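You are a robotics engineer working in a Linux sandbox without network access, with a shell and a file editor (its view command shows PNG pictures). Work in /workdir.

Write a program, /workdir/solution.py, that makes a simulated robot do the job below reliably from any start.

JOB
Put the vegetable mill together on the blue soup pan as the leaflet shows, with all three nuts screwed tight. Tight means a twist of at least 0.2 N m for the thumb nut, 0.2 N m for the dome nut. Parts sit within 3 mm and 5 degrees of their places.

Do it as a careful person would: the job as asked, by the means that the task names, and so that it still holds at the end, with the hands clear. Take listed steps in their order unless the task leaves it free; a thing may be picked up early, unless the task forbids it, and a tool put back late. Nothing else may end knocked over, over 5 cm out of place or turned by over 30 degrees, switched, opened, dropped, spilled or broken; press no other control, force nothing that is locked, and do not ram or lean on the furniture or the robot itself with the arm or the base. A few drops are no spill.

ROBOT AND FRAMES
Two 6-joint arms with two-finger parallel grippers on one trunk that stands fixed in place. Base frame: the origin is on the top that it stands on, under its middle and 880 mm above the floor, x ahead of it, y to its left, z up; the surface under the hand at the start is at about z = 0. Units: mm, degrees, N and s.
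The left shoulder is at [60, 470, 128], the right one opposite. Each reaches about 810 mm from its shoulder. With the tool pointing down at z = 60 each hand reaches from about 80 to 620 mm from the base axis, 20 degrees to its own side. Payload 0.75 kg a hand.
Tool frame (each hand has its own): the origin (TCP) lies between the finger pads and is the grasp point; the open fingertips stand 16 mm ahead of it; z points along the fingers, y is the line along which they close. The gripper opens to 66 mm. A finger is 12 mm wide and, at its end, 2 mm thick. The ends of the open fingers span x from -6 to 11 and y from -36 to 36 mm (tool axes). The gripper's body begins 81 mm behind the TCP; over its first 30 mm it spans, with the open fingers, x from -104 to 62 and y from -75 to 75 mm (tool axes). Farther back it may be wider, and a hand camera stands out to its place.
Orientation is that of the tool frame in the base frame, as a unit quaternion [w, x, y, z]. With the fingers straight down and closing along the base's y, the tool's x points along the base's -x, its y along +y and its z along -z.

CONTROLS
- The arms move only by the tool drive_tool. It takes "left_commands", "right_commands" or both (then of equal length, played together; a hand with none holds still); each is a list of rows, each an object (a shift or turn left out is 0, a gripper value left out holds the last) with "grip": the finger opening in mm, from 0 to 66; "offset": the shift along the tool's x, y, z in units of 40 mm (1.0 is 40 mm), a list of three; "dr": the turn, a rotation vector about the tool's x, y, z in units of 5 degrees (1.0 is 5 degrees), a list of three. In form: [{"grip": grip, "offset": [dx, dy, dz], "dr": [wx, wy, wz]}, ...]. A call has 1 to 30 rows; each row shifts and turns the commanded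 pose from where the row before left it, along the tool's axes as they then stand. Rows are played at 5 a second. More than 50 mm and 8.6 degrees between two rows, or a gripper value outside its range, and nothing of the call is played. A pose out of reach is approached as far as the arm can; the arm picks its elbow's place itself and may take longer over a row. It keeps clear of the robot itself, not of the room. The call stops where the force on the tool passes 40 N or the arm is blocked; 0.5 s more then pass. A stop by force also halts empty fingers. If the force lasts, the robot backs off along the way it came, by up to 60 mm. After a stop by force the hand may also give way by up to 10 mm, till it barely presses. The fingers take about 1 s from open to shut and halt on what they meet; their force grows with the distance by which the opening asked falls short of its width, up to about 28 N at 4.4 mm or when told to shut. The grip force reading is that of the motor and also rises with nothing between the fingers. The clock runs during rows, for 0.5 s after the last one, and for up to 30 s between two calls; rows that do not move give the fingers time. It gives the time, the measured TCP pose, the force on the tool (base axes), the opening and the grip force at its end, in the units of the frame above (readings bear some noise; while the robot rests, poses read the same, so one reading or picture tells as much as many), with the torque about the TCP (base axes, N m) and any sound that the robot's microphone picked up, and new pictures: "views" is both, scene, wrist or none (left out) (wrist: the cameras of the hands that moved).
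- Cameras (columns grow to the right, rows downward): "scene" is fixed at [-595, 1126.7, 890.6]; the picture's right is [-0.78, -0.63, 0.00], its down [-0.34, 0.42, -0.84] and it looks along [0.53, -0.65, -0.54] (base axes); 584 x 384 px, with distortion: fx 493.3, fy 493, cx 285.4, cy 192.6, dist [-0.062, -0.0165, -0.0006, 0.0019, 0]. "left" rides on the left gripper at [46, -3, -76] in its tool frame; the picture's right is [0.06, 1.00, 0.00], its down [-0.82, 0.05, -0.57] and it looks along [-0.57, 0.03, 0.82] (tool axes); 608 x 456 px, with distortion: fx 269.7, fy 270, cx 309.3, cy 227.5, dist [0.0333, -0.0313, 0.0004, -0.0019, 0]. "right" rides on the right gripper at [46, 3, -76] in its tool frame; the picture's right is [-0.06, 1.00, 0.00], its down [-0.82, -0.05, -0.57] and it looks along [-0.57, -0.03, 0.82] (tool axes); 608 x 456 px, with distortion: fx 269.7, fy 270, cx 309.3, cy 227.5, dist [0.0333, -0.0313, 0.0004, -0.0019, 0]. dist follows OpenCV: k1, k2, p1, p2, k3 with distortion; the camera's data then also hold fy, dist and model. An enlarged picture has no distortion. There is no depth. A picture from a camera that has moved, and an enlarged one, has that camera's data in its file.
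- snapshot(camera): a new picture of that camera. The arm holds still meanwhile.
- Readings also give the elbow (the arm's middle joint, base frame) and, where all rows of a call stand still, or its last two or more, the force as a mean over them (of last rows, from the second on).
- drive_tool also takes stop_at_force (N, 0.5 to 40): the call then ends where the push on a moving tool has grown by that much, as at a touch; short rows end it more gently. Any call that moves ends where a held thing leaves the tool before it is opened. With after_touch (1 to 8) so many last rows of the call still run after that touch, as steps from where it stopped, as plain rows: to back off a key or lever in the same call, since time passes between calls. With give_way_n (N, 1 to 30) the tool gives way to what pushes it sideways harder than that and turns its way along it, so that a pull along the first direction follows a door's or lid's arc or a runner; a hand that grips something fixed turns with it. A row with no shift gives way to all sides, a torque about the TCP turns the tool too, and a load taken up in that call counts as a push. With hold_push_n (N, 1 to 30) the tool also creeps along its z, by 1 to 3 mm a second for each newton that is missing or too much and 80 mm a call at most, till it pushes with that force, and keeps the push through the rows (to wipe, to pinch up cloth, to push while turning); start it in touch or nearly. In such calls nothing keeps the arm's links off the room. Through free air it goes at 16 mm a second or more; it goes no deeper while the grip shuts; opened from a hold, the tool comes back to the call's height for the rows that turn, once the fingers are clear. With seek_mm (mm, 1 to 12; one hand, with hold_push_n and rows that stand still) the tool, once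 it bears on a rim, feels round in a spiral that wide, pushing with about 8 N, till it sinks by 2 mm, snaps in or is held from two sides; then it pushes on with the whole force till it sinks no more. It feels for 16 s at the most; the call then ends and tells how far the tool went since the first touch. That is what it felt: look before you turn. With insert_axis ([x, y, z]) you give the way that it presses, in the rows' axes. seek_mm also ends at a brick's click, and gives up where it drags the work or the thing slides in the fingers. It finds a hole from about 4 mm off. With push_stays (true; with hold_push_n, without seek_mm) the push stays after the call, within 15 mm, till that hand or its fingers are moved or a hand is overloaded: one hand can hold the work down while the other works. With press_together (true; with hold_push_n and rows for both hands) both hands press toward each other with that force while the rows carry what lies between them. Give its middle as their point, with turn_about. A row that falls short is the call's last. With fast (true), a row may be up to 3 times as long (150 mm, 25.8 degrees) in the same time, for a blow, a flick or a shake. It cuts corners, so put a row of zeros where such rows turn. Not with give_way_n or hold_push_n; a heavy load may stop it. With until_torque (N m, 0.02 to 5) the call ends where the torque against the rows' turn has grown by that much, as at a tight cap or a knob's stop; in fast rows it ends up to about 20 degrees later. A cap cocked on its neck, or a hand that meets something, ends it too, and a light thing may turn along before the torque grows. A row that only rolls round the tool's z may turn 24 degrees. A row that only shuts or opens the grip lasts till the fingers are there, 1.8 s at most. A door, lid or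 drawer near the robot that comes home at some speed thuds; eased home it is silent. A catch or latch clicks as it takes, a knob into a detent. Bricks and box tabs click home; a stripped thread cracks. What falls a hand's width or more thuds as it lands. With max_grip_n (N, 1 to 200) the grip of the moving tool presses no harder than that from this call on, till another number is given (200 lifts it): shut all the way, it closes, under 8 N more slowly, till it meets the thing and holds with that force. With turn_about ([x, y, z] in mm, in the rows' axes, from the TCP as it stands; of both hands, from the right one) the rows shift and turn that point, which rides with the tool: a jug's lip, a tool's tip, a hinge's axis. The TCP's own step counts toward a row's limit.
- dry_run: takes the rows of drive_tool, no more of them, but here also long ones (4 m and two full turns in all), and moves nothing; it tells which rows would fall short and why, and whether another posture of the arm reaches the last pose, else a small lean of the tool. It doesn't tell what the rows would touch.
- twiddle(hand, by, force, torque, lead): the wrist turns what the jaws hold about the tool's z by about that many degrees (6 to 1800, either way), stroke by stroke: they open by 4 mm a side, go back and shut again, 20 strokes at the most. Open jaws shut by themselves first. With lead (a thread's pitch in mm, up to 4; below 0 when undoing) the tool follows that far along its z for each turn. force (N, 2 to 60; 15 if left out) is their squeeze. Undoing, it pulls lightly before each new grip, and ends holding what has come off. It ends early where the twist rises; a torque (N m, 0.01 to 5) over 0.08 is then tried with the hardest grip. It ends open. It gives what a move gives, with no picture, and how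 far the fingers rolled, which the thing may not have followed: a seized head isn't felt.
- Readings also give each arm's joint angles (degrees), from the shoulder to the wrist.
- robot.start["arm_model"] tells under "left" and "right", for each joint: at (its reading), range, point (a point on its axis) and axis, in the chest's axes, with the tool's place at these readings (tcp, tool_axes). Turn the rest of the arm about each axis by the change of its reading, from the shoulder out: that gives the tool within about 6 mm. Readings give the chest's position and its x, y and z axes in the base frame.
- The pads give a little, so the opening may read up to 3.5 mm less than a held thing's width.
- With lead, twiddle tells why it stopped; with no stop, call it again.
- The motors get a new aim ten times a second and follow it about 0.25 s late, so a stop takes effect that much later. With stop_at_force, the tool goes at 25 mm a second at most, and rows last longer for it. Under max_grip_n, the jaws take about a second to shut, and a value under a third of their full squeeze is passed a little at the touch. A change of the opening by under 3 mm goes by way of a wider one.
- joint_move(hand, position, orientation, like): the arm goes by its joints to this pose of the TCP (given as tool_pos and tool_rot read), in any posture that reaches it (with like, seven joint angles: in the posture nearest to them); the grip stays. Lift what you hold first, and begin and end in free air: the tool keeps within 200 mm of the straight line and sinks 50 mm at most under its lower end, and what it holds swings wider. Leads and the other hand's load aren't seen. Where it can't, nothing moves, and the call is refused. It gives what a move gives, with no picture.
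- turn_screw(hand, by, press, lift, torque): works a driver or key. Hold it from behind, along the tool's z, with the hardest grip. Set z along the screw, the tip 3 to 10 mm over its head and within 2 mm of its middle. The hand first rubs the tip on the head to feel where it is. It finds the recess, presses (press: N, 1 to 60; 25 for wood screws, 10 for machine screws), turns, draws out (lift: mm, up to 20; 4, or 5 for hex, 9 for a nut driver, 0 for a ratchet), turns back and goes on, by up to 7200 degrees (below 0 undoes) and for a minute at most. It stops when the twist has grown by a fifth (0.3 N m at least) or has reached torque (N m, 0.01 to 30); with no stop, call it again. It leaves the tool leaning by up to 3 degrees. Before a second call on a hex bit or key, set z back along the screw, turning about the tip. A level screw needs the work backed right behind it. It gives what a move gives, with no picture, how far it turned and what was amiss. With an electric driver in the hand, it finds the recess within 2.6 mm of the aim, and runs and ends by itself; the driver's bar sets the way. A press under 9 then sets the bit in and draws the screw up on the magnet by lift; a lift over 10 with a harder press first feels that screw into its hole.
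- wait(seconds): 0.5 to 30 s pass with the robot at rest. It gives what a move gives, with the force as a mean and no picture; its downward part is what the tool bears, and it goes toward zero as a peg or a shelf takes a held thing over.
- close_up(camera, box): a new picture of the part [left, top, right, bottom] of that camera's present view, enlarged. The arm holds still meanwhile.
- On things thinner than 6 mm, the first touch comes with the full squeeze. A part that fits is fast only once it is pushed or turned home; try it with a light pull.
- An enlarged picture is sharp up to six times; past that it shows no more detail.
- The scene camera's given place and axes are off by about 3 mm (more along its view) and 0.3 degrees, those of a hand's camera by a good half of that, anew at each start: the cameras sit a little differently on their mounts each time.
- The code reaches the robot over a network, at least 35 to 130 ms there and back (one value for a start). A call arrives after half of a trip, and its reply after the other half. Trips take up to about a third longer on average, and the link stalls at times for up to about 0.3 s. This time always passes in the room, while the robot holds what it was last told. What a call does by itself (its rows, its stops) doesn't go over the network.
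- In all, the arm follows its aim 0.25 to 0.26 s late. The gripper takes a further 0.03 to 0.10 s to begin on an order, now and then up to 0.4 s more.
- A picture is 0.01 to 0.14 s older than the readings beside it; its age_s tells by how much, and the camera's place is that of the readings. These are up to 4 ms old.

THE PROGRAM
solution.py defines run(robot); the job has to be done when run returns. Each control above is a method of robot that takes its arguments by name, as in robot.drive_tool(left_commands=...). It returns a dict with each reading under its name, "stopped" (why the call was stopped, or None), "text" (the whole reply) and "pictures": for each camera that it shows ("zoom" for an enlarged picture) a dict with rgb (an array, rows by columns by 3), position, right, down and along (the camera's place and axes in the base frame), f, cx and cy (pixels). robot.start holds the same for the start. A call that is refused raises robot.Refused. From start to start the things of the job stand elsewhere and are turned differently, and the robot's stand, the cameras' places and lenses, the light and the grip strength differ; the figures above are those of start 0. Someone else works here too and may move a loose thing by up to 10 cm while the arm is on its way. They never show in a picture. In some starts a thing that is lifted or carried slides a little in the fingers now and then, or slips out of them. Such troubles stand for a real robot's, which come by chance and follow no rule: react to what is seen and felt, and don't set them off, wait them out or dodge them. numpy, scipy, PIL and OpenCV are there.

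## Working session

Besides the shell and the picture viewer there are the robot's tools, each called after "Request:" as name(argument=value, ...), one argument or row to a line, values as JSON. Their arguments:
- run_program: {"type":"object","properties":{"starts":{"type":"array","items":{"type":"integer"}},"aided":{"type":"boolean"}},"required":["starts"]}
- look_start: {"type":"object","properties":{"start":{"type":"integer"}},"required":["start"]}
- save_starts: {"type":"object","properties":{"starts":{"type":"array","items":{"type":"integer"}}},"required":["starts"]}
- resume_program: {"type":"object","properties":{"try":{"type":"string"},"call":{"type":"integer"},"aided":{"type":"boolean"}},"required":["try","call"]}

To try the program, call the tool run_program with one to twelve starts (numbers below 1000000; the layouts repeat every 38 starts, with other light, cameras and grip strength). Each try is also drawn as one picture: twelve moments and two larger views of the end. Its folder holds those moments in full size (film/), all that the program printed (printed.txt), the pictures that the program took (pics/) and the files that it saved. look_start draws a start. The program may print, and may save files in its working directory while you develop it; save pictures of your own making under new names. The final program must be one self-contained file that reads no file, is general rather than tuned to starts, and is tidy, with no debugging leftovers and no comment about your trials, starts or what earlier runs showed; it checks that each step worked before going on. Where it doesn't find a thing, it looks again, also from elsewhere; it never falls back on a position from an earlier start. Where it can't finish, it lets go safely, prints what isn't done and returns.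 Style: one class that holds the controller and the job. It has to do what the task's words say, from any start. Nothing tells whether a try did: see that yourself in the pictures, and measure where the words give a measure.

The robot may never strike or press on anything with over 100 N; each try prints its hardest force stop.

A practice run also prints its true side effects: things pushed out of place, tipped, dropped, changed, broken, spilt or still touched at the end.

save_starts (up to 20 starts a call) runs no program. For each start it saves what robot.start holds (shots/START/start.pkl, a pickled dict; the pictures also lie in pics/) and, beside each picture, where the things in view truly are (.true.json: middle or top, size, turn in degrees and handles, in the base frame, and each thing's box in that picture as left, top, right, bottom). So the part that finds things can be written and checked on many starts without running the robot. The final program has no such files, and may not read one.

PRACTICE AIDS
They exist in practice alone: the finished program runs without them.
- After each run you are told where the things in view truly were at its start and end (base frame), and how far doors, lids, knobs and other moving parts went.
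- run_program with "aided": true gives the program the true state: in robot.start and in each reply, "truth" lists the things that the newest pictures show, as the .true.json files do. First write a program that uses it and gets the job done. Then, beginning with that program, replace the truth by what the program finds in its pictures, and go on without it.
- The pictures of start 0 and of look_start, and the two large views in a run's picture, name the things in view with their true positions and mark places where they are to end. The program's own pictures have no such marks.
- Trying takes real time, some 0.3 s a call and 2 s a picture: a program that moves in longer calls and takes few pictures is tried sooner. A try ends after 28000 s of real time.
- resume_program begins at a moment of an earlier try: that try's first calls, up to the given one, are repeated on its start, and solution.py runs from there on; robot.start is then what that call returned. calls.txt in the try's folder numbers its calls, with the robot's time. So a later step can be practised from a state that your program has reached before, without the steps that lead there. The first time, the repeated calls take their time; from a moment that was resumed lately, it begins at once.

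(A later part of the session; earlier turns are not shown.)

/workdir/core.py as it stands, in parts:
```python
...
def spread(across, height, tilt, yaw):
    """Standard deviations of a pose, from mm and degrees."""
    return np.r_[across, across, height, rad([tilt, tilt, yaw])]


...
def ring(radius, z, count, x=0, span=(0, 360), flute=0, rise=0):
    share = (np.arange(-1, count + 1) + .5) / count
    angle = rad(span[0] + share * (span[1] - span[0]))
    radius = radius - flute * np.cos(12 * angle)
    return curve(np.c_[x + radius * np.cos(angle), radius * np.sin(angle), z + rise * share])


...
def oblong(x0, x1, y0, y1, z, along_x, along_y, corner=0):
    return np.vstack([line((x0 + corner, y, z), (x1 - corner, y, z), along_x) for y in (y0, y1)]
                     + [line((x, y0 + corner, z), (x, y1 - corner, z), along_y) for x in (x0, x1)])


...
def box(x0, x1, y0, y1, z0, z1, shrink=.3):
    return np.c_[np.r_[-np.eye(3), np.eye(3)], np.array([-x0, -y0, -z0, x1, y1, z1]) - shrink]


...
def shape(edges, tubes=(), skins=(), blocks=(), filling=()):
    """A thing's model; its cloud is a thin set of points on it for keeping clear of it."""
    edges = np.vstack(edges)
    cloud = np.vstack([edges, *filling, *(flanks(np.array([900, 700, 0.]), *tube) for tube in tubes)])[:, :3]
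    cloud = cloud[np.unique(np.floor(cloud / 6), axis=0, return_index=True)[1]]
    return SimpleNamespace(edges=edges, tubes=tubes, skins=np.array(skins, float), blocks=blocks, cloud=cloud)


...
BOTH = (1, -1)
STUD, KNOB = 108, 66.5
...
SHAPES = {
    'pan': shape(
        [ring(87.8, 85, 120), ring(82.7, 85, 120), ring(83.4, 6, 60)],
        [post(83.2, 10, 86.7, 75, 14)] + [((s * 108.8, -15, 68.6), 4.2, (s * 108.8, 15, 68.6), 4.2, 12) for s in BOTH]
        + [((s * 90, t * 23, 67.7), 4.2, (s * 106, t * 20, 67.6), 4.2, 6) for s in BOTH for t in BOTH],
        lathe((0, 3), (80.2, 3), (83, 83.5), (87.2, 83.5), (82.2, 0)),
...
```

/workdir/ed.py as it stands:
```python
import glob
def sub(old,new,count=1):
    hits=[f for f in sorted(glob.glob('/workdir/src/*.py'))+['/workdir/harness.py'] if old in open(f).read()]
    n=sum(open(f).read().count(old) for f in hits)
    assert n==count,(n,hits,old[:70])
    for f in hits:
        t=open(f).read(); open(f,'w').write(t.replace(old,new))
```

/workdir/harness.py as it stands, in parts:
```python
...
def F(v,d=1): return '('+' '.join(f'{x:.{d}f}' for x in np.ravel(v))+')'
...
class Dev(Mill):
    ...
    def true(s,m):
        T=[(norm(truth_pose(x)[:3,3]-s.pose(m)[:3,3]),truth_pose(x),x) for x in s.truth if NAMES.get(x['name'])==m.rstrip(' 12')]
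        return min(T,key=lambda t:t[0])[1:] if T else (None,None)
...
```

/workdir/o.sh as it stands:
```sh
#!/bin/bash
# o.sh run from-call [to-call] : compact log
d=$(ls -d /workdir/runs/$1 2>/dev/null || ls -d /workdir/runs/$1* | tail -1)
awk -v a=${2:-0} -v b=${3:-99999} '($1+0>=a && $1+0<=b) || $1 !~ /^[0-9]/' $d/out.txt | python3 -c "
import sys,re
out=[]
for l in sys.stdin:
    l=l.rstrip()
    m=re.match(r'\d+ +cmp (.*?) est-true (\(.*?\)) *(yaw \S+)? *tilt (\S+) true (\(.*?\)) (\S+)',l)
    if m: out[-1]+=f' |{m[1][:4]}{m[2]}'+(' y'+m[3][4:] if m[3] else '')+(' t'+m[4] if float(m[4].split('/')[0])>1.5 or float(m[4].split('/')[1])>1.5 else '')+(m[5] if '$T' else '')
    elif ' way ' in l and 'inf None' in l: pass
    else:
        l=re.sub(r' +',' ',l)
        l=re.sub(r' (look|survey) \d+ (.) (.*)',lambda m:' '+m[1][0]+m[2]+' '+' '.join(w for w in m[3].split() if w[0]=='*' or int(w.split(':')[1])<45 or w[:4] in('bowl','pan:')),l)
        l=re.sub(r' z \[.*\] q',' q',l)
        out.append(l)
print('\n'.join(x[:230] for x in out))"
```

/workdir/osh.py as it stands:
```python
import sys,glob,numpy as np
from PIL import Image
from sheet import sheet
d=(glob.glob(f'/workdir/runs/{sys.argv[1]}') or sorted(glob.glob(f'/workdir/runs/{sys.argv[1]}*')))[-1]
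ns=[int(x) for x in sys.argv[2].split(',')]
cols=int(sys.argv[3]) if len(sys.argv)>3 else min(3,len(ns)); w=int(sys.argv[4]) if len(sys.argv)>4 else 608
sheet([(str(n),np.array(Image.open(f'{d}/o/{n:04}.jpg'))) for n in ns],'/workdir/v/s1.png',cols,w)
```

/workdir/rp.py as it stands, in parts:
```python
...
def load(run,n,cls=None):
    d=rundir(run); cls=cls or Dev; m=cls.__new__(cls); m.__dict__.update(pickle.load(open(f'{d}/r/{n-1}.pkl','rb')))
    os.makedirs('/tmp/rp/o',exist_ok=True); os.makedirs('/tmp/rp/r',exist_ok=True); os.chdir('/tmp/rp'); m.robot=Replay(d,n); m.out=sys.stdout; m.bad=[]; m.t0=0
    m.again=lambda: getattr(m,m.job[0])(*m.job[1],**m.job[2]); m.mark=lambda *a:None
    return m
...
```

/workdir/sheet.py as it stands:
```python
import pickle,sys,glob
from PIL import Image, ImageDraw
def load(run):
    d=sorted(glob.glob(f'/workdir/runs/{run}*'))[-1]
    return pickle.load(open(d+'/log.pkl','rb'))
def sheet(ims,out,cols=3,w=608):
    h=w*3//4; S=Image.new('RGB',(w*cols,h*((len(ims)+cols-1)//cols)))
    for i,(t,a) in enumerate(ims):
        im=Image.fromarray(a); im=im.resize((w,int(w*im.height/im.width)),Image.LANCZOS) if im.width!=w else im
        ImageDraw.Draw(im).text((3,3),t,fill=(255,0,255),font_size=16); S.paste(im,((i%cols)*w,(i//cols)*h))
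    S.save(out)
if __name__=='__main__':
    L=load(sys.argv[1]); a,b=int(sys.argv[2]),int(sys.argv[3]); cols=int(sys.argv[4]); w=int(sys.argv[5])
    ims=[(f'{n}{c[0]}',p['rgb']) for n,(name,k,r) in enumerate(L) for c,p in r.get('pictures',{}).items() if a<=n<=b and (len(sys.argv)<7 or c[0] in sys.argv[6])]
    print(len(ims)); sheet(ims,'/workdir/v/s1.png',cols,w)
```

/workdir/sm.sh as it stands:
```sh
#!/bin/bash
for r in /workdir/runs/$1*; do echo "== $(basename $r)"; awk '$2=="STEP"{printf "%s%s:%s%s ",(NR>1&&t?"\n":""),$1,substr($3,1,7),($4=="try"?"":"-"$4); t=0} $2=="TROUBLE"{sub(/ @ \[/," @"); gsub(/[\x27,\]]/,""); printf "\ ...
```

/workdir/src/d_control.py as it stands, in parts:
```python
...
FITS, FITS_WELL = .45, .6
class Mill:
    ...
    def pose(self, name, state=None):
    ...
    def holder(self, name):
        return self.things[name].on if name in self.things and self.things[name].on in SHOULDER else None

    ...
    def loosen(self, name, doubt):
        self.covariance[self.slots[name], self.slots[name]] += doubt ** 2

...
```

```bash
cd /workdir && ./o.sh 046_start59 325 | cut -c1-200 | tail -32; ./o.sh 046_start55 60 90 | cut -c1-200; ./o.sh 046_start55 1335 1420 | cut -c1-200 | grep -v "roll" | head -60
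```

```text
369 route r (166 30 254) q (78 27 48 -1 97 -4) 0.1s
371 sr pan:13
372 route r (146 7 242) q (80 25 53 -2 100 -7) 0.0s
374 sr pan:9
375 route r (107 -266 261) q (71 -17 105 5 111 21) 0.0s
377 sr pan:0
378 route r (206 -120 246) q (70 10 75 -7 105 -26) 0.0s
380 sr pan:18
381 route r (180 -20 241) q (76 18 63 -2 94 5) 0.0s
383 sr pan:12
384 route r (108 11 242) q (86 21 59 -4 94 20) 0.0s
386 sr pan:10
387 route r (145 -342 251) q (69 -31 117 -12 108 -35) 0.0s
389 sr pan:0
390 route r (262 -44 239) q (67 24 55 -6 102 -78) 0.0s
393 sr spri:35 pan:0
393 sr spri:0
394 route r (102 -35 265) q (77 20 58 16 109 71) 0.0s
396 sr pan:0
397 route r (104 16 267) q (88 24 49 -8 101 49) 0.0s
399 sr pan:27
399 TROUBLE the pan was not found @ ['install', 'need']
399 STEP leave try 0 clock 652 cpu 111
399 way bowl 0.0 left (37 -80 55) lean 32 (270 360 0)
399 route r (180 -400 326) q (30 -38 105 -2 113 29) 0.0s
400 route l (233 440 89) q (27 -33 154 -37 65 16) 0.0s
402 ll *bowl:24 padd:1 |bowl(20.7 -6.8 30.1) y4 t2.1/28
402 TROUBLE the bowl is not where it was @ ['leave', 'place', 'expect']
402 STEP leave try 1 clock 661 cpu 111
402 route l (180 400 326) q (-31 -37 103 -0 115 -32) 0.0s
403 route r (180 -400 326) q (30 -38 105 -2 113 30) 0.0s
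404 END clock 666 cpu 111
60 SINK (1.3 0.2 -0.3 0.1 -0.2 -0.5) 12.1/0 9.0/0 7.2/0 4.4/0 0.8/-0 -0.2/0 -0.3/9
61 ll *bowl:76 |bowl(0.2 5.0 0.1) y-2
65 ll *bowl:74 |bowl(-0.3 4.9 0.1) y-0
65 seated bowl True (0.1 1.5 0.0 0.1 -0.0 1.2)
65 STEP install disc try 0 clock 96 cpu 15
65 way disc 2.9 right (-2 -2 22) lean 15 (361 36 76)
66 route l (180 400 326) q (-34 -36 102 3 115 -36) 0.0s
67 route r (278 -186 80) q (55 -2 123 -6 42 9) 0.0s
69 lr pan:59 *disc:76 |disc(0.6 5.2 1.3)
71 lr pan:52 *disc:71 |disc(1.0 5.3 1.3)
73 lr pan:42 *disc:72 bowl:77 |disc(1.2 5.5 1.3)
74 settle 0 (-0.4 0.3 0.5 0.1 0.1 -0.2)
75 closed disc 21.1
77 lr pan:61 *disc:68 |disc(2.9 5.8 1.1)
77 INHAND disc (-0.2 -0.3 0.4 -0.7 -0.5 0.3)
77 route r (361 35 178) q (61 39 42 -4 82 8) 0.1s
79 lr *disc:68 *bowl:69 |disc(1.0 5.6 1.2) |bowl(0.8 5.0 0.2) y0
80 settle 1 (1.1 0.3 -4.3 -0.5 0.2 -0.1)
81 lr *disc:77 *bowl:45 |disc(1.4 5.4 0.5) |bowl(0.8 5.0 0.2) y0
81 TROUBLE the bowl is not where it was @ ['install', 'place', 'expect']
81 STEP install disc try 1 clock 122 cpu 17
81 seated disc False (1.3 -0.3 33.4 -0.3 0.5 1.7)
81 way disc 3.2 right (-1 -1 22) lean 15 (362 37 76)
81 route r (362 35 178) q (60 39 41 -1 82 -7) 0.0s
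83 lr *disc:69 *bowl:75 |disc(1.5 5.3 1.8) |bowl(0.8 5.1 0.2) y0
84 settle 1 (0.0 -0.6 1.6 0.0 -0.1 0.1)
85 lr *disc:72 *bowl:57 |disc(0.9 4.8 0.7) |bowl(0.7 4.9 0.2) y0
86 settle 1 (-0.8 0.5 1.1 -0.3 -0.1 0.2)
87 lr *disc:77 *bowl:55 |disc(1.2 4.9 0.4) |bowl(0.6 4.8 0.2) y0
 bowl (-1.5 0.6 0.1 -0.1 0.0 -1.9)
 disc (1.8 -0.3 0.0 -0.0 -0.1 -0.2)
 paddle (1.8 -0.7 -0.7 -2.1 -0.3 -5.2)
 spring (0.4 -1.6 -0.1 -1.1 -0.7 0.7)
 bar (-0.5 -0.7 -0.5 -0.8 0.2 0.0)
 nut 1 (0.1 -0.1 -0.4 0.1 0.0 -3.0)
 nut 2 (0.0 0.0 -0.0 0.4 -0.2 0.6)
 crank (-0.8 0.6 0.2 -0.2 0.1 1.0)
 dome (0.5 -0.1 0.6 0.9 1.1 -7.3)
1335 ll bowl:75 *dome:67 |dome(0.9 5.9 0.5)
1337 ll bowl:76 *dome:67 |dome(1.0 5.9 0.5)
1338 settle 0 (0.3 -0.4 0.5 -0.5 -0.2 0.0)
1339 closed dome 24.8
1344 ll *cran:78 bowl:77 |cran(1.2 5.9 0.5) y0
1345 route l (367 31 239) q (-56 43 23 3 115 -163) 0.0s
1348 ll bowl:67 *dome:57 |dome(1.4 5.5 0.6)
1350 ll bowl:70 *dome:61 |dome(1.4 5.7 0.6)
1352 ll bowl:77 *dome:72 |dome(1.4 5.7 0.5)
1353 settle 0 (0.6 -0.2 0.1 -0.5 -0.3 0.2)
1354 closed dome 24.0
1358 ll *cran:26 bowl:67 |cran(1.9 4.3 3.3) y-88 t2.4/1
1358 TROUBLE the crank is not where it was @ ['align_crank', 'spin', 'expect']
1358 STEP align_crank try 1 clock 1647 cpu 89
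1359 route l (366 30 239) q (-57 43 23 3 115 -163) 0.0s
1361 ll bowl:66 cran:17 *dome:58 |dome(1.0 5.2 0.9) t1.6/1
1363 ll bowl:69 cran:27 *dome:65 |dome(1.2 5.3 0.8)
1365 ll bowl:78 cran:26 *dome:65 |dome(1.1 5.3 0.7)
1370 settle 4 (-0.9 0.5 -1.4 -0.2 0.0 0.2)
1371 closed dome 23.2
1376 ll *cran:89 bowl:48 bar:10 nut2:7 |cran(-1.2 5.7 3.2) y-1 t4.6/2
1377 route l (368 31 239) q (-56 44 23 3 115 -163) 0.1s
1380 ll bowl:42 nut2:19 *dome:61 bar:18 |dome(1.2 5.5 0.8) t1.6/2
1382 ll bowl:53 nut2:9 padd:43 *dome:69 bar:23 |dome(1.0 5.2 0.6) t1.9/2
1384 ll bowl:54 nut2:10 bar:12 padd:38 *dome:73 |dome(0.9 5.1 0.6) t1.9/2
1390 settle 5 (-0.6 0.9 -0.9 0.0 0.2 -0.0)
1391 closed dome 23.4
1395 ll *cran:77 bowl:62 nut1:19 bar:19 |cran(1.1 5.5 2.3) y-1 t1.4/2
1396 route l (365 30 239) q (-57 43 23 3 115 -163) 0.0s
1398 ll bowl:47 nut2:18 *dome:66 bar:28 |dome(1.1 4.8 0.6) t1.7/2
1400 ll bowl:56 nut2:17 *dome:66 bar:26 |dome(1.2 5.0 0.5) t1.8/2
1402 ll bowl:59 nut2:12 bar:20 *dome:68 |dome(1.3 5.0 0.5) t1.8/2
1407 settle 4 (-0.4 0.6 1.4 -0.1 0.1 -0.1)
1408 closed dome 23.6
1412 ll *cran:23 bowl:44 nut2:15 bar:32 |cran(1.3 4.4 2.0) y70 t2.1/2
1412 TROUBLE the crank is not where it was @ ['align_crank', 'spin', 'expect']
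1412 END clock 1721 cpu 98
 bowl (-1.5 0.6 0.1 -0.1 0.0 -1.9)
 disc (1.8 -0.3 0.0 -0.0 -0.1 -0.2)
 paddle (1.8 -0.7 -0.7 -2.1 -0.3 -5.2)
 spring (0.4 -1.6 -0.1 -1.1 -0.7 0.7)
 bar (-0.5 -0.7 -0.5 -0.8 0.2 0.0)
 nut 1 (0.1 -0.1 -0.4 0.1 0.0 -3.0)
 nut 2 (0.0 0.0 -0.0 0.4 -0.2 0.6)
 crank (-0.8 0.6 0.2 -0.2 0.1 1.0)
 dome (0.5 -0.1 0.6 0.9 1.1 -7.3)
```

```bash
cd /workdir && ./sm.sh 046_start55 | tail -8; grep -nE "roll|STEP|cmp crank|closed" runs/046_start55/out.txt | awk -F: '{print $2}' | awk '$1>1270' | cut -c1-170 | head -50; python3 osh.py 046_start55 1344,1358,1376,1395,1412,1402 3 600
```

```text
   817 TROUBLE the nut 2 does not go down @fasten screw
820:fasten-nut 948:fit_cra 1002:fasten-dome 
   1231 TROUBLE the dome does not go down @fasten screw
1236:fasten-dome 1328:align_c 
   1358 TROUBLE the crank is not where it was @align_crank spin expect
1358:align_c 
   1412 TROUBLE the crank is not where it was @align_crank spin expect
1412 END clock 1721 cpu 98 
1286      cmp crank est-true (0.4 5.7 2.2) yaw -1 tilt 1.2/1 true (365 27 157) -148.0
1288      cmp crank est-true (0.6 6.6 1.9) yaw -0 tilt 0.8/1 true (365 27 157) -148.0
1290      cmp crank est-true (0.6 6.4 1.0) yaw -0 tilt 0.4/1 true (365 27 157) -148.0
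1312   closed dome 23.6
1314   roll 4  q -159 rel-46/z169/y-152/o0 Fz-1 op23.6 twist 0.08
1315   roll 4  q -156 rel-45/z169/y-153/o1 Fz-1 op23.3 twist 0.09
1316   roll 4  q -152 rel-45/z169/y-154/o1 Fz0 op23.1 twist 0.15
1317   roll 4  q -148 rel-46/z169/y-155/o1 Fz1 op23.1 twist 0.26
1318   roll 4  q -145 rel-46/z169/y-157/o2 Fz3 op23.2 twist 0.34
1319   roll 4  q -141 rel-48/z169/y-158/o1 Fz3 op23.3 twist 0.39
1320   roll 4  q -137 rel-51/z169/y-158/o1 Fz0 op23.4 twist 0.41
1324      cmp crank est-true (1.7 6.7 1.4) yaw -0 tilt 0.9/1 true (364 26 157) -154.0
1328 STEP align_crank try 0 clock 1598 cpu 84
1339   closed dome 24.8
1341   roll 286  q 123 rel-51/z170/y-80/o1 Fz0 op24.8 twist 0.05
1344      cmp crank est-true (1.2 5.9 0.5) yaw 0 tilt 0.6/0 true (366 26 158) -79.0
1354   closed dome 24.0
1355   roll 10  q -154 rel-52/z169/y-89/o1 Fz1 op24.0 twist 0.02
1358      cmp crank est-true (1.9 4.3 3.3) yaw -88 tilt 2.4/1 true (365 25 157) -88.0
1358 STEP align_crank try 1 clock 1647 cpu 89
1371   closed dome 23.2
1373   roll 264  q 101 rel-51/z171/y6/o1 Fz-1 op23.1 twist 0.02
1376      cmp crank est-true (-1.2 5.7 3.2) yaw -1 tilt 4.6/2 true (366 25 156) 7.0
1391   closed dome 23.4
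1392   roll 87  q -77 rel-51/z171/y-84/o1 Fz-11 op23.2 twist 0.02
1395      cmp crank est-true (1.1 5.5 2.3) yaw -1 tilt 1.4/2 true (364 26 156) -82.0
1408   closed dome 23.6
1409   roll 6  q -158 rel-52/z170/y-90/o1 Fz-1 op23.6 twist -0.00
1412      cmp crank est-true (1.3 4.4 2.0) yaw 70 tilt 2.1/2 true (365 26 156) -89.0
```

View /workdir/v/s1.png

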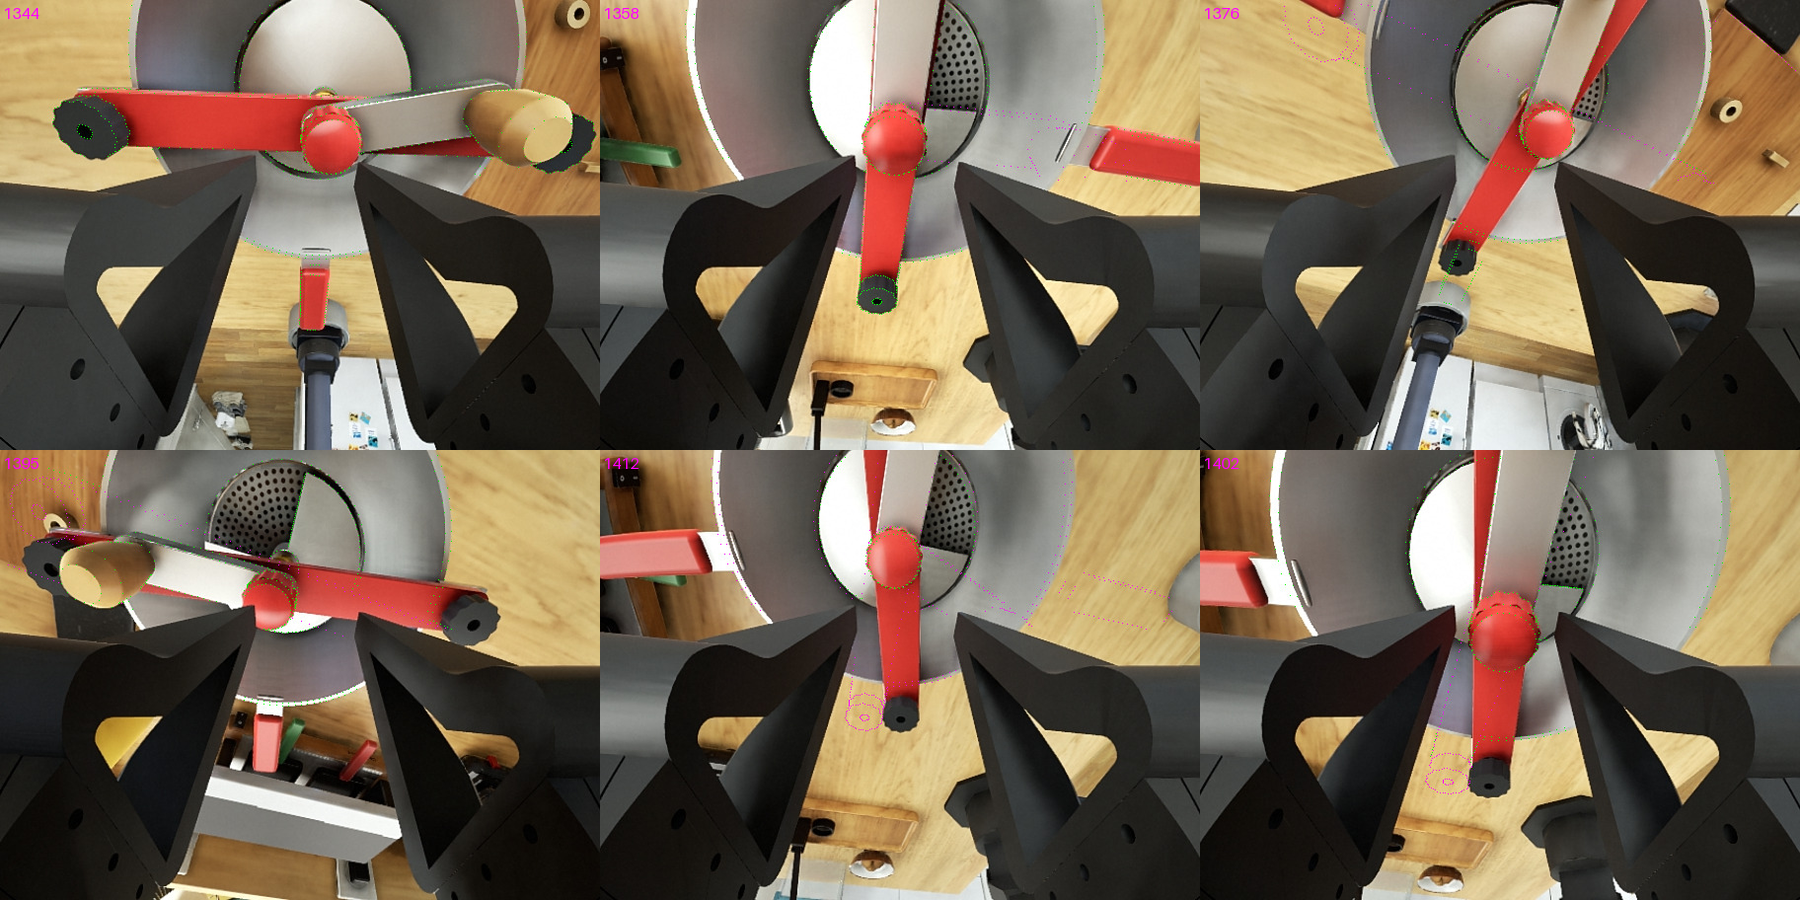

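```bash
cd /workdir && ./o.sh 046_start55 229 300 | cut -c1-200 | head -60; python3 osh.py 046_start55 242,244,247,248,258,265 3 600 || ls runs/046_start55/o | awk '$1>"0235"&&$1<"0270"' | tr '\n' ' '
```

```text
229 lr bowl:59 *spri:73 |spri(1.0 5.4 -0.2)
229 seated spring True (0.3 -1.6 -0.1 -0.9 -0.6 0.7)
229 STEP install bar try 0 clock 273 cpu 29
229 way bar 1.7 right (-4 0 15) lean 30 (362 37 147)
230 route r (331 -279 79) q (50 -8 136 -41 37 74) 0.1s
232 lr *bar:75 |bar(0.3 3.8 -0.1) y-0
234 lr *bar:67 |bar(0.3 3.8 -0.0) y-0
236 lr *bar:70 |bar(0.3 3.7 -0.0) y-0
239 settle 2 (-0.8 0.4 1.0 0.2 -0.2 -0.2)
240 closed bar 24.9
242 lr *bar:75 |bar(0.9 4.6 2.1) y0 t2.1/1
242 INHAND bar (1.5 -0.1 -0.7 -2.1 0.6 0.1)
242 route r (363 31 224) q (53 33 48 20 77 -46) 0.1s
244 lr *bowl:64 *bar:64 |bar(0.5 7.1 2.7) y-0 t1.9/3 |bowl(0.3 5.1 0.2) y0
246 settle 2 (0.7 -0.7 0.6 0.1 -0.1 -0.2)
248 lr *bowl:64 *bar:64
248 lr *bar:65 *bowl:77 |bar(-0.1 7.5 1.1) y0 |bowl(0.4 5.1 0.2) y0
250 settle 2 (0.4 -0.4 -0.3 0.0 -0.3 0.3)
257 SINK (-1.1 0.8 24.2 -0.3 -0.2 -0.4) 34.6/-0 27.9/1 27.1/3 26.0/1 25.6/2 24.6/2
258 lr bowl:65 *bar:66 |bar(0.3 8.2 -0.9) y-0
258 TROUBLE the bar does not go home @ ['install', 'place']
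259 STEP install bar try 1 clock 305 cpu 30
259 seated bar False (1.5 2.0 57.5 -0.6 0.1 -0.3)
259 way bar 0.2 right (-8 -0 16) lean 31 (362 37 147)
259 route r (362 29 225) q (53 31 50 20 75 -48) 0.0s
261 lr *bowl:63 *bar:67 |bar(0.3 9.1 1.4) y-0 |bowl(0.4 5.2 0.2) y0
262 settle 1 (-0.9 -0.2 1.8 -0.2 0.2 0.1)
264 lr *bowl:60 *bar:64
264 lr *bar:63 *bowl:75 |bar(-0.1 9.2 -0.1) y-0 |bowl(0.4 5.3 0.2) y0
265 settle 1 (0.2 -0.6 0.7 -0.2 -0.1 0.0)
274 SINK (-0.2 0.6 17.9 0.2 0.2 -0.0) 33.2/1 27.8/2 26.1/2 23.3/2 19.1/2 18.6/3 19.4/-4 18.2/2
275 lr bowl:62 *bar:67 |bar(0.8 9.0 0.5) y-1
275 TROUBLE the bar does not go home @ ['install', 'place']
276 STEP install bar try 2 clock 319 cpu 31
276 seated bar False (1.5 -0.8 56.8 -0.9 0.1 0.0)
276 way bar 0.3 right (-9 -0 16) lean 31 (362 37 147)
276 route r (362 27 225) q (52 32 50 21 76 -48) 0.0s
278 lr *bowl:63 *bar:66 |bar(-0.1 8.9 0.0) y-1 t0.7/2 |bowl(0.6 5.1 0.2) y1
279 settle 1 (-1.6 -0.5 0.4 -0.1 0.4 -0.2)
281 lr *bowl:64 *bar:68
281 lr *bar:60 *bowl:68 |bar(0.0 8.9 0.8) y-1 t0.3/3 |bowl(0.5 5.2 0.2) y1
288 settle 7 (-0.3 1.2 -2.8 0.1 0.4 -0.2)
296 SINK (-0.6 -0.2 19.1 -0.0 0.1 -0.1) 29.3/2 26.8/3 24.7/2 20.4/1 20.0/2 19.0/1 19.0/3
297 lr bowl:62 *bar:69 |bar(-0.2 8.8 -0.6) y0 t0.7/2
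297 TROUBLE the bar does not go home @ ['install', 'place']
298 STEP install bar try 3 clock 336 cpu 32
298 seated bar False (-0.9 1.7 57.5 -0.7 0.4 0.2)
298 way bar 0.4 right (-9 -1 16) lean 32 (361 37 147)
298 route r (363 28 225) q (52 32 49 21 77 -48) 0.0s
300 lr *bowl:61 *bar:69 |bar(0.0 9.2 0.3) y-1 t0.5/3 |bowl(0.1 5.4 0.2) y0
 bowl (-1.5 0.6 0.1 -0.1 0.0 -1.9)
 disc (1.8 -0.3 0.0 -0.0 -0.1 -0.2)
 paddle (1.8 -0.7 -0.7 -2.1 -0.3 -5.2)
 spring (0.4 -1.6 -0.1 -1.1 -0.7 0.7)
 bar (-0.5 -0.7 -0.5 -0.8 0.2 0.0)
 nut 1 (0.1 -0.1 -0.4 0.1 0.0 -3.0)
 nut 2 (0.0 0.0 -0.0 0.4 -0.2 0.6)
 crank (-0.8 0.6 0.2 -0.2 0.1 1.0)
 dome (0.5 -0.1 0.6 0.9 1.1 -7.3)
0236.jpg 0242.jpg 0244.jpg 0247.jpg 0248.jpg 0258.jpg 0261.jpg 0263.jpg 0264.jpg Traceback (most recent call last):
  File "/workdir/osh.py", line 7, in <module>
    sheet([(str(n),np.array(Image.open(f'{d}/o/{n:04}.jpg'))) for n in ns],'/workdir/v/s1.png',cols,w)
                            ~~~~~~~~~~^^^^^^^^^^^^^^^^^^^^^
    fp = builtins.open(filename, "rb")
FileNotFoundError: [Errno 2] No such file or directory: '/workdir/runs/046_start55/o/0265.jpg'
```

```bash
cd /workdir && python3 osh.py 046_start55 247,248,258,264 2 900
```

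```text
(no output)
```

View /workdir/v/s1.png

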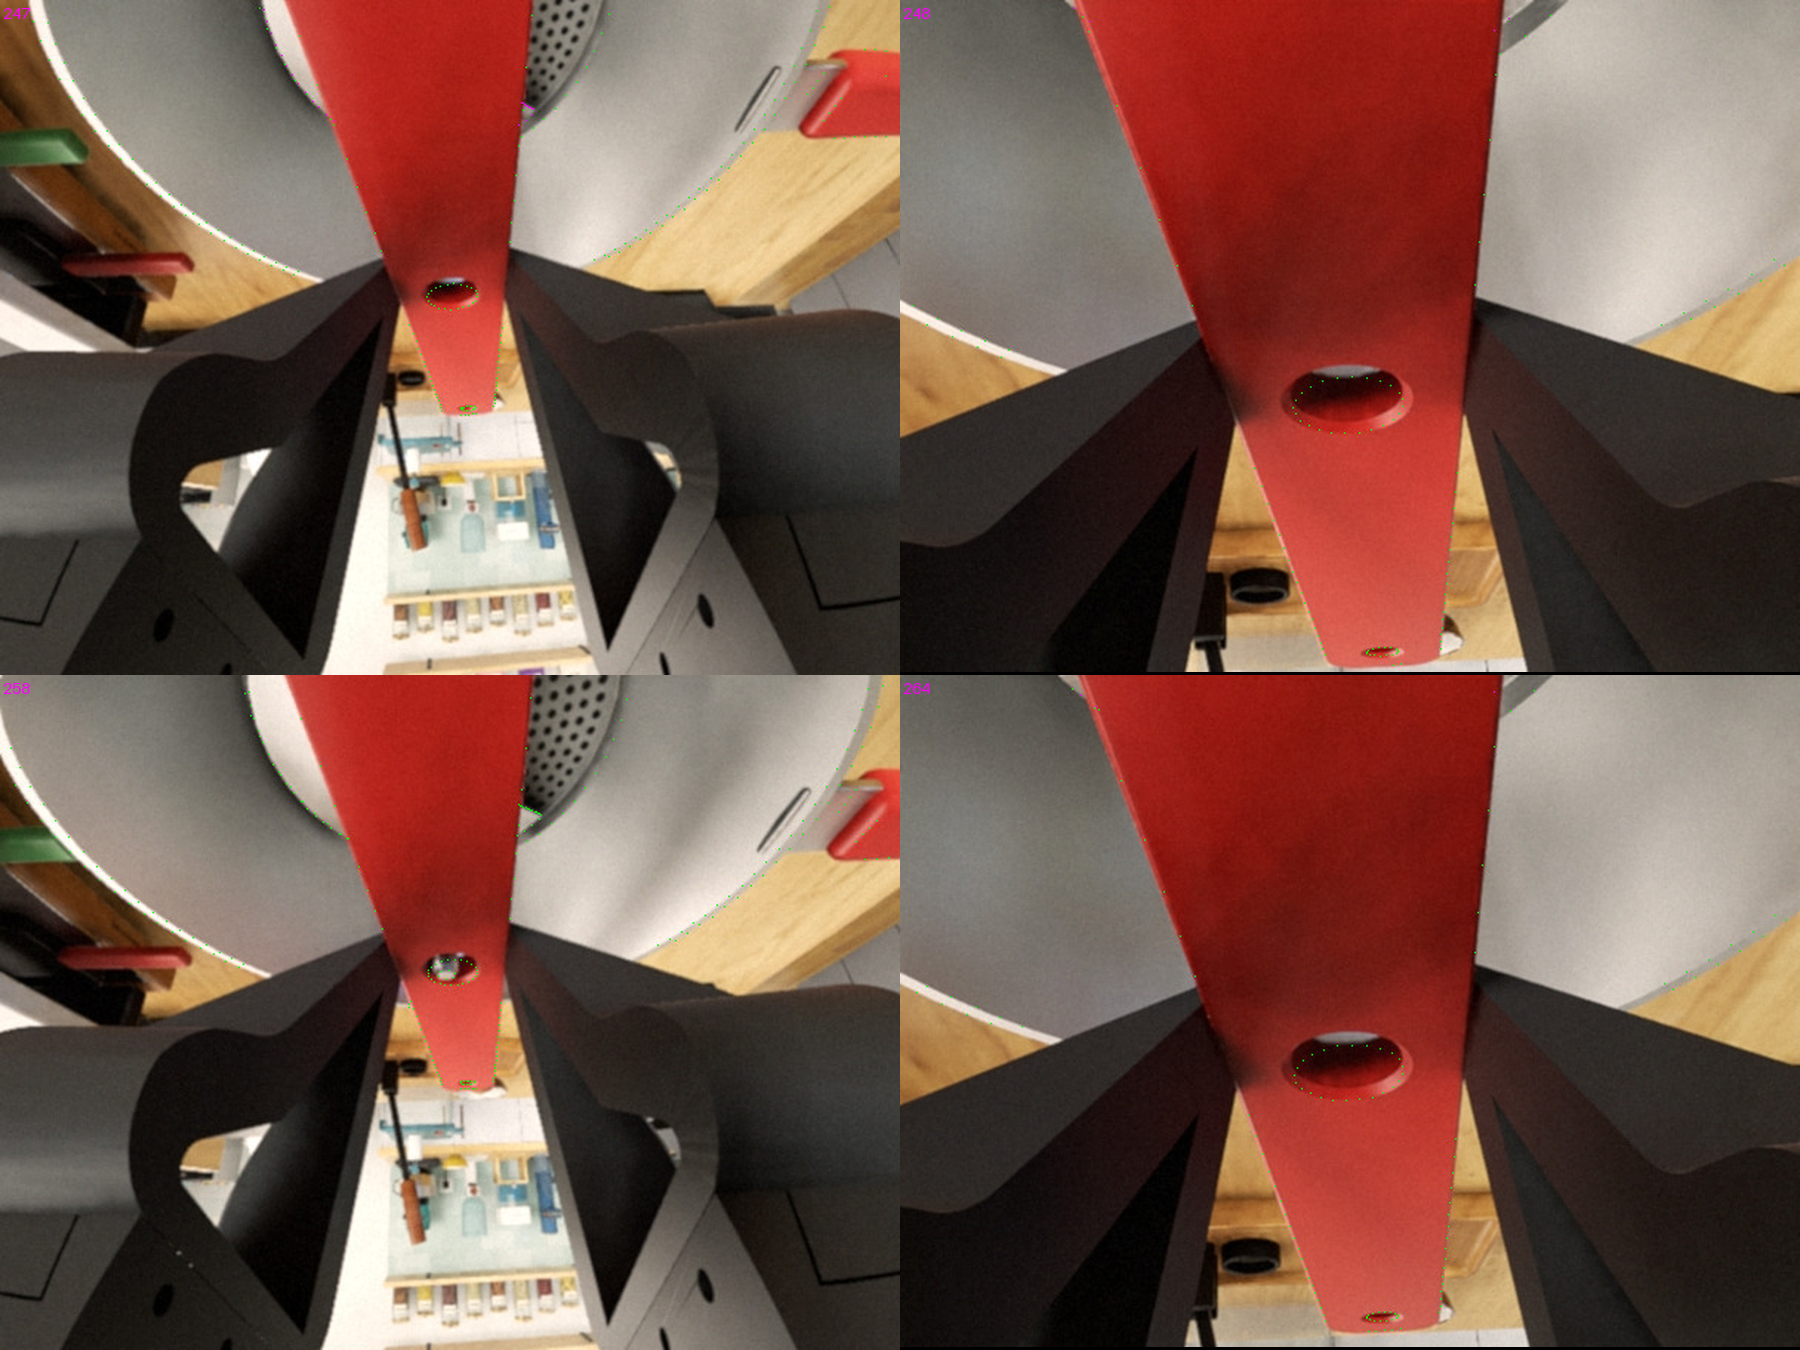

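```bash
cd /workdir && for r in 39 44 48 52 57 81; do echo -n "$r: "; awk '$2=="STEP"{on=($4=="bar")} on&&($2=="way"||$2=="INHAND"){printf "%s | ",$0} on&&$2=="look"{printf "%s ",$3}' runs/046_start$r/out.txt | cut -c1-250; echo; done; cat osh.py
```

```text
39: 282   way bar inf None | 282   way bar 0.1 right (0 0 12) lean 0 (120 60 0) | 282   way bar 1.9 left (4 -0 15) lean 30 (332 182 147) | 282   way bar 0.1 right (0 0 12) lean 0 (120 60 0) | 282   way bar 3.1 left (0 0 16) lean 0 (332 182 147) | 282   w

44: 256   way bar 0.1 left (0 0 12) lean 0 (302 331 147) | 256   way bar inf None | 259 261 263 269 269   INHAND bar (-0.1 0.1 0.5 -0.2 -0.0 -0.2) | 271 273 274 294 298 

48: 268   way bar 0.1 left (0 0 12) lean 0 (304 324 147) | 268   way bar inf None | 271 273 275 279 279   INHAND bar (-0.1 -0.1 -1.9 -0.8 -0.0 -0.3) | 281 283 284 303 307 

52: 249   way bar 5.3 left (-4 0 15) lean 30 (370 239 147) | 249   way bar 0.1 right (0 0 12) lean 0 (120 60 0) | 249   way bar 1.9 left (-4 0 15) lean 30 (370 239 147) | 249   way bar 0.1 right (0 0 12) lean 0 (120 60 0) | 249   way bar 3.1 left (0 0 16

57: 249   way bar 2.0 left (4 -0 15) lean 30 (331 329 147) | 249   way bar inf None | 253 255 257 263 263   INHAND bar (-0.4 0.0 1.8 0.3 0.3 -0.2) | 265 267 268 289 293 

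81: 236   way bar 2.4 left (-4 0 15) lean 30 (315 248 147) | 236   way bar inf None | 239 241 243 254 254   INHAND bar (2.5 -0.0 2.5 -0.5 0.1 0.2) | 256 258 259 277 281 

import sys,glob,numpy as np
from PIL import Image
from sheet import sheet
d=(glob.glob(f'/workdir/runs/{sys.argv[1]}') or sorted(glob.glob(f'/workdir/runs/{sys.argv[1]}*')))[-1]
ns=[int(x) for x in sys.argv[2].split(',')]
cols=int(sys.argv[3]) if len(sys.argv)>3 else min(3,len(ns)); w=int(sys.argv[4]) if len(sys.argv)>4 else 608
sheet([(str(n),np.array(Image.open(f'{d}/o/{n:04}.jpg'))) for n in ns],'/workdir/v/s1.png',cols,w)
```

```bash
cd /workdir && python3 - <<'E'
from PIL import Image
import numpy as np
from sheet import sheet
L=[('44',274),('57',268),('48',284),('81',259)]
sheet([(f'{r}:{n}',np.array(Image.open(f'runs/046_start{r}/o/{n:04}.jpg'))) for r,n in L],'/workdir/v/s1.png',2,900)
E
```

```text
(no output)
```

View /workdir/v/s1.png

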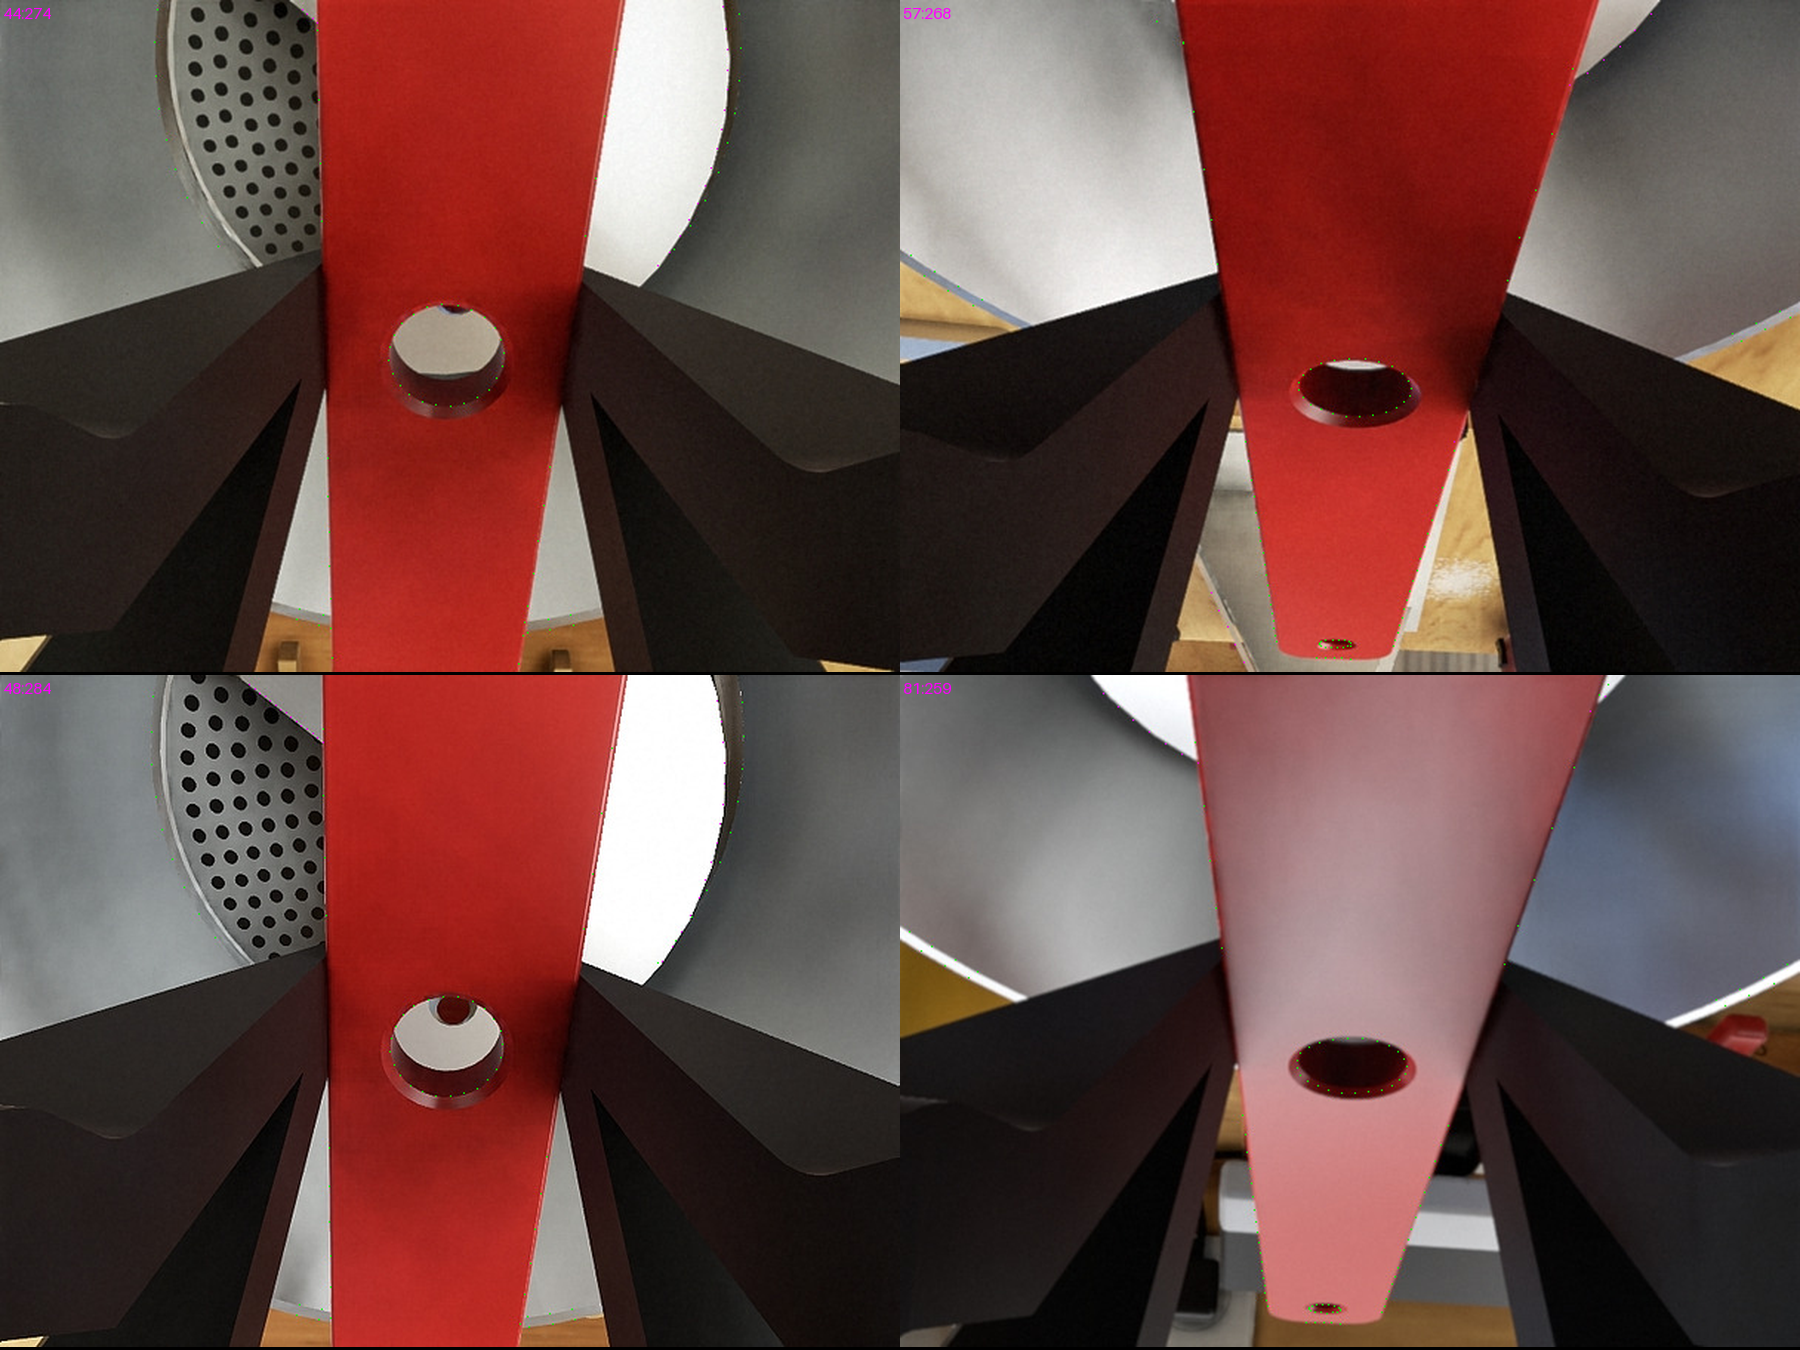

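```bash
cd /workdir && cat > t_bar.py <<'E'
from rp import *
import io
def variant(k):
    base=[oblong(-122, 122, -12.9, 12.9, z, 40, 5, 7) for z in (7.7, .3)]
    if k==0: e=base+[ring(6.1, 8, 24)]+[ring(3.6, 8, 16, s * STUD) for s in BOTH]
    if k==1: e=base+[ring(7.05, 8, 30),ring(6,7,30)]+[ring(r, z, 12, s * STUD) for s in BOTH for r,z in((4.3,8),(3.3,7))]
    if k==2: e=base+[ring(7.05, 8, 30),ring(6,7,30)]+[ring(4.2, 8, 16, s * STUD) for s in BOTH]
    if k==3: e=base+[ring(7.05, 8, 30),ring(6,7,30)]+[ring(3.6, 8, 16, s * STUD) for s in BOTH]
    SHAPES['bar']=shape(e,blocks=[box(-122, 122, -12.9, 12.9, .5, 7.5)])
cases=[('55',247),('55',263),('55',280),('57',267),('81',258),('44',273),('48',283)]
for k in range(4):
    variant(k); out=[]
    for r,n in cases:
        m=load('046_start'+r,n); m.out=io.StringIO(); m.loosen('bar',spread(2,1.5,2,1)); m.again()
        B=m.true('bar')[0]; W=m.true('bowl')[0]; d=(m.pose('bar')[:3,3]-B[:3,3])-(m.pose('bowl')[:3,3]-W[:3,3])
        q=[l for l in m.out.getvalue().split('\n') if 'look' in l][-1].split('bar:')[1][:2]
        out.append(f'{r}:{F(d@B[:3,:3])}q{q}')
    print(k,*out)
E
python3 t_bar.py
```

```text
0 55:(-0.0 0.1 0.6)q73 55:(0.8 0.1 -0.3)q71 55:(0.3 0.1 0.7)q73 57:(1.6 -0.7 -0.4)q82 81:(0.5 1.3 1.1)q76 44:(-0.9 -0.1 0.1)q89 48:(-0.3 -0.6 0.2)q91
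1 55:(1.4 0.2 0.8)q75 55:(2.2 0.1 -0.0)q76 55:(1.7 0.1 0.9)q75 57:(0.5 -0.7 -0.2)q84 81:(1.8 1.3 1.0)q82 44:(-0.5 -0.1 0.6)q74 48:(0.2 -0.6 0.6)q76
2 55:(1.4 0.2 0.9)q77 55:(2.2 0.2 -0.0)q78 55:(1.8 0.2 0.9)q77 57:(0.5 -0.7 -0.2)q87 81:(1.7 1.3 1.0)q85 44:(-0.5 -0.1 0.6)q75 48:(0.2 -0.6 0.6)q75
3 55:(1.4 0.3 0.9)q75 55:(2.2 0.2 -0.0)q75 55:(1.8 0.2 1.0)q73 57:(0.5 -0.7 -0.1)q84 81:(1.7 1.3 1.0)q84 44:(-0.6 -0.1 0.6)q74 48:(0.1 -0.6 0.7)q76
```

```bash
cd /workdir && python3 - <<'E'
from ed import sub
sub("""        slacks, enough = ((0, 0, 0, .7, .7, .7, .7, 2), .82) if name == 'spring' else ((0, 1, 3), FITS_WELL)
        for slack in slacks:
""","""        enough = .82 if name == 'spring' or self.holder(name) else FITS_WELL
        for slack in (0, 0, 0, .7, .7, .7, .7, 2) if name == 'spring' else (0, 1, 3):
""")
E
cat > t_bar.py <<'E'
from rp import *
import io
def variant(k):
    base=[oblong(-122, 122, -12.9, 12.9, z, 40, 5, 7) for z in (7.7, .3)]
    if k==0: e=base+[ring(6.1, 8, 24)]+[ring(3.6, 8, 16, s * STUD) for s in BOTH]
    if k==1: e=base+[ring(7.05, 7.7, 30),ring(6,6.7,30)]+[ring(4.2, 7.8, 16, s * STUD) for s in BOTH]
    if k==2: e=base+[ring(7.05, 8, 30),ring(6,7,30)]+[ring(4.2, 8, 16, s * STUD) for s in BOTH]
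    if k==3: e=base+[ring(7, 7.8, 30),ring(6,7,40)]+[ring(4, 7.8, 16, s * STUD) for s in BOTH]
    SHAPES['bar']=shape(e,blocks=[box(-122, 122, -12.9, 12.9, .5, 7.2)])
cases=[('55',244),('55',247),('55',263),('55',280),('57',267),('81',258),('44',273),('48',283)]
for k in range(4):
    variant(k); out=[]
    for r,n in cases:
        m=load('046_start'+r,n); m.out=io.StringIO(); m.again()
        B=m.true('bar')[0]; W=m.true('bowl')[0]; d=(m.pose('bar')[:3,3]-B[:3,3])-(m.pose('bowl')[:3,3]-W[:3,3])
        q=[l for l in m.out.getvalue().split('\n') if 'look' in l][-1].split('bar:')[1][:2]
        out.append(f'{r}:{F(d@B[:3,:3])}q{q}')
    print(k,*out)
E
python3 t_bar.py
```

```text
0 55:(0.4 -0.3 1.9)q71 55:(0.1 0.1 0.4)q73 55:(0.8 0.1 -0.3)q72 55:(0.3 0.1 0.7)q73 57:(1.6 -0.7 -0.4)q82 81:(0.7 1.3 1.1)q76 44:(-0.9 -0.0 0.2)q89 48:(-0.3 -0.6 0.2)q91
1 55:(1.6 -0.4 2.5)q73 55:(1.1 0.2 1.4)q78 55:(3.1 0.1 -0.2)q75 55:(2.9 0.1 0.7)q73 57:(0.5 -0.7 -0.0)q85 81:(1.8 1.3 1.2)q87 44:(-0.4 -0.1 0.7)q73 48:(0.3 -0.6 0.7)q74
2 55:(1.3 -0.4 2.4)q73 55:(1.6 0.2 0.8)q77 55:(2.8 0.1 -0.3)q78 55:(2.7 0.1 0.5)q75 57:(0.7 -0.8 -0.1)q88 81:(1.5 1.3 1.1)q85 44:(-0.6 -0.1 0.6)q75 48:(-0.0 -0.5 1.0)q79
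3 55:(1.3 -0.4 2.4)q71 55:(0.8 0.2 1.3)q77 55:(2.9 0.1 -0.3)q72 55:(1.2 0.2 1.4)q75 57:(0.7 -0.7 -0.0)q83 81:(1.6 1.3 1.1)q87 44:(-0.8 -0.0 1.2)q76 48:(0.1 -0.6 0.8)q73
```

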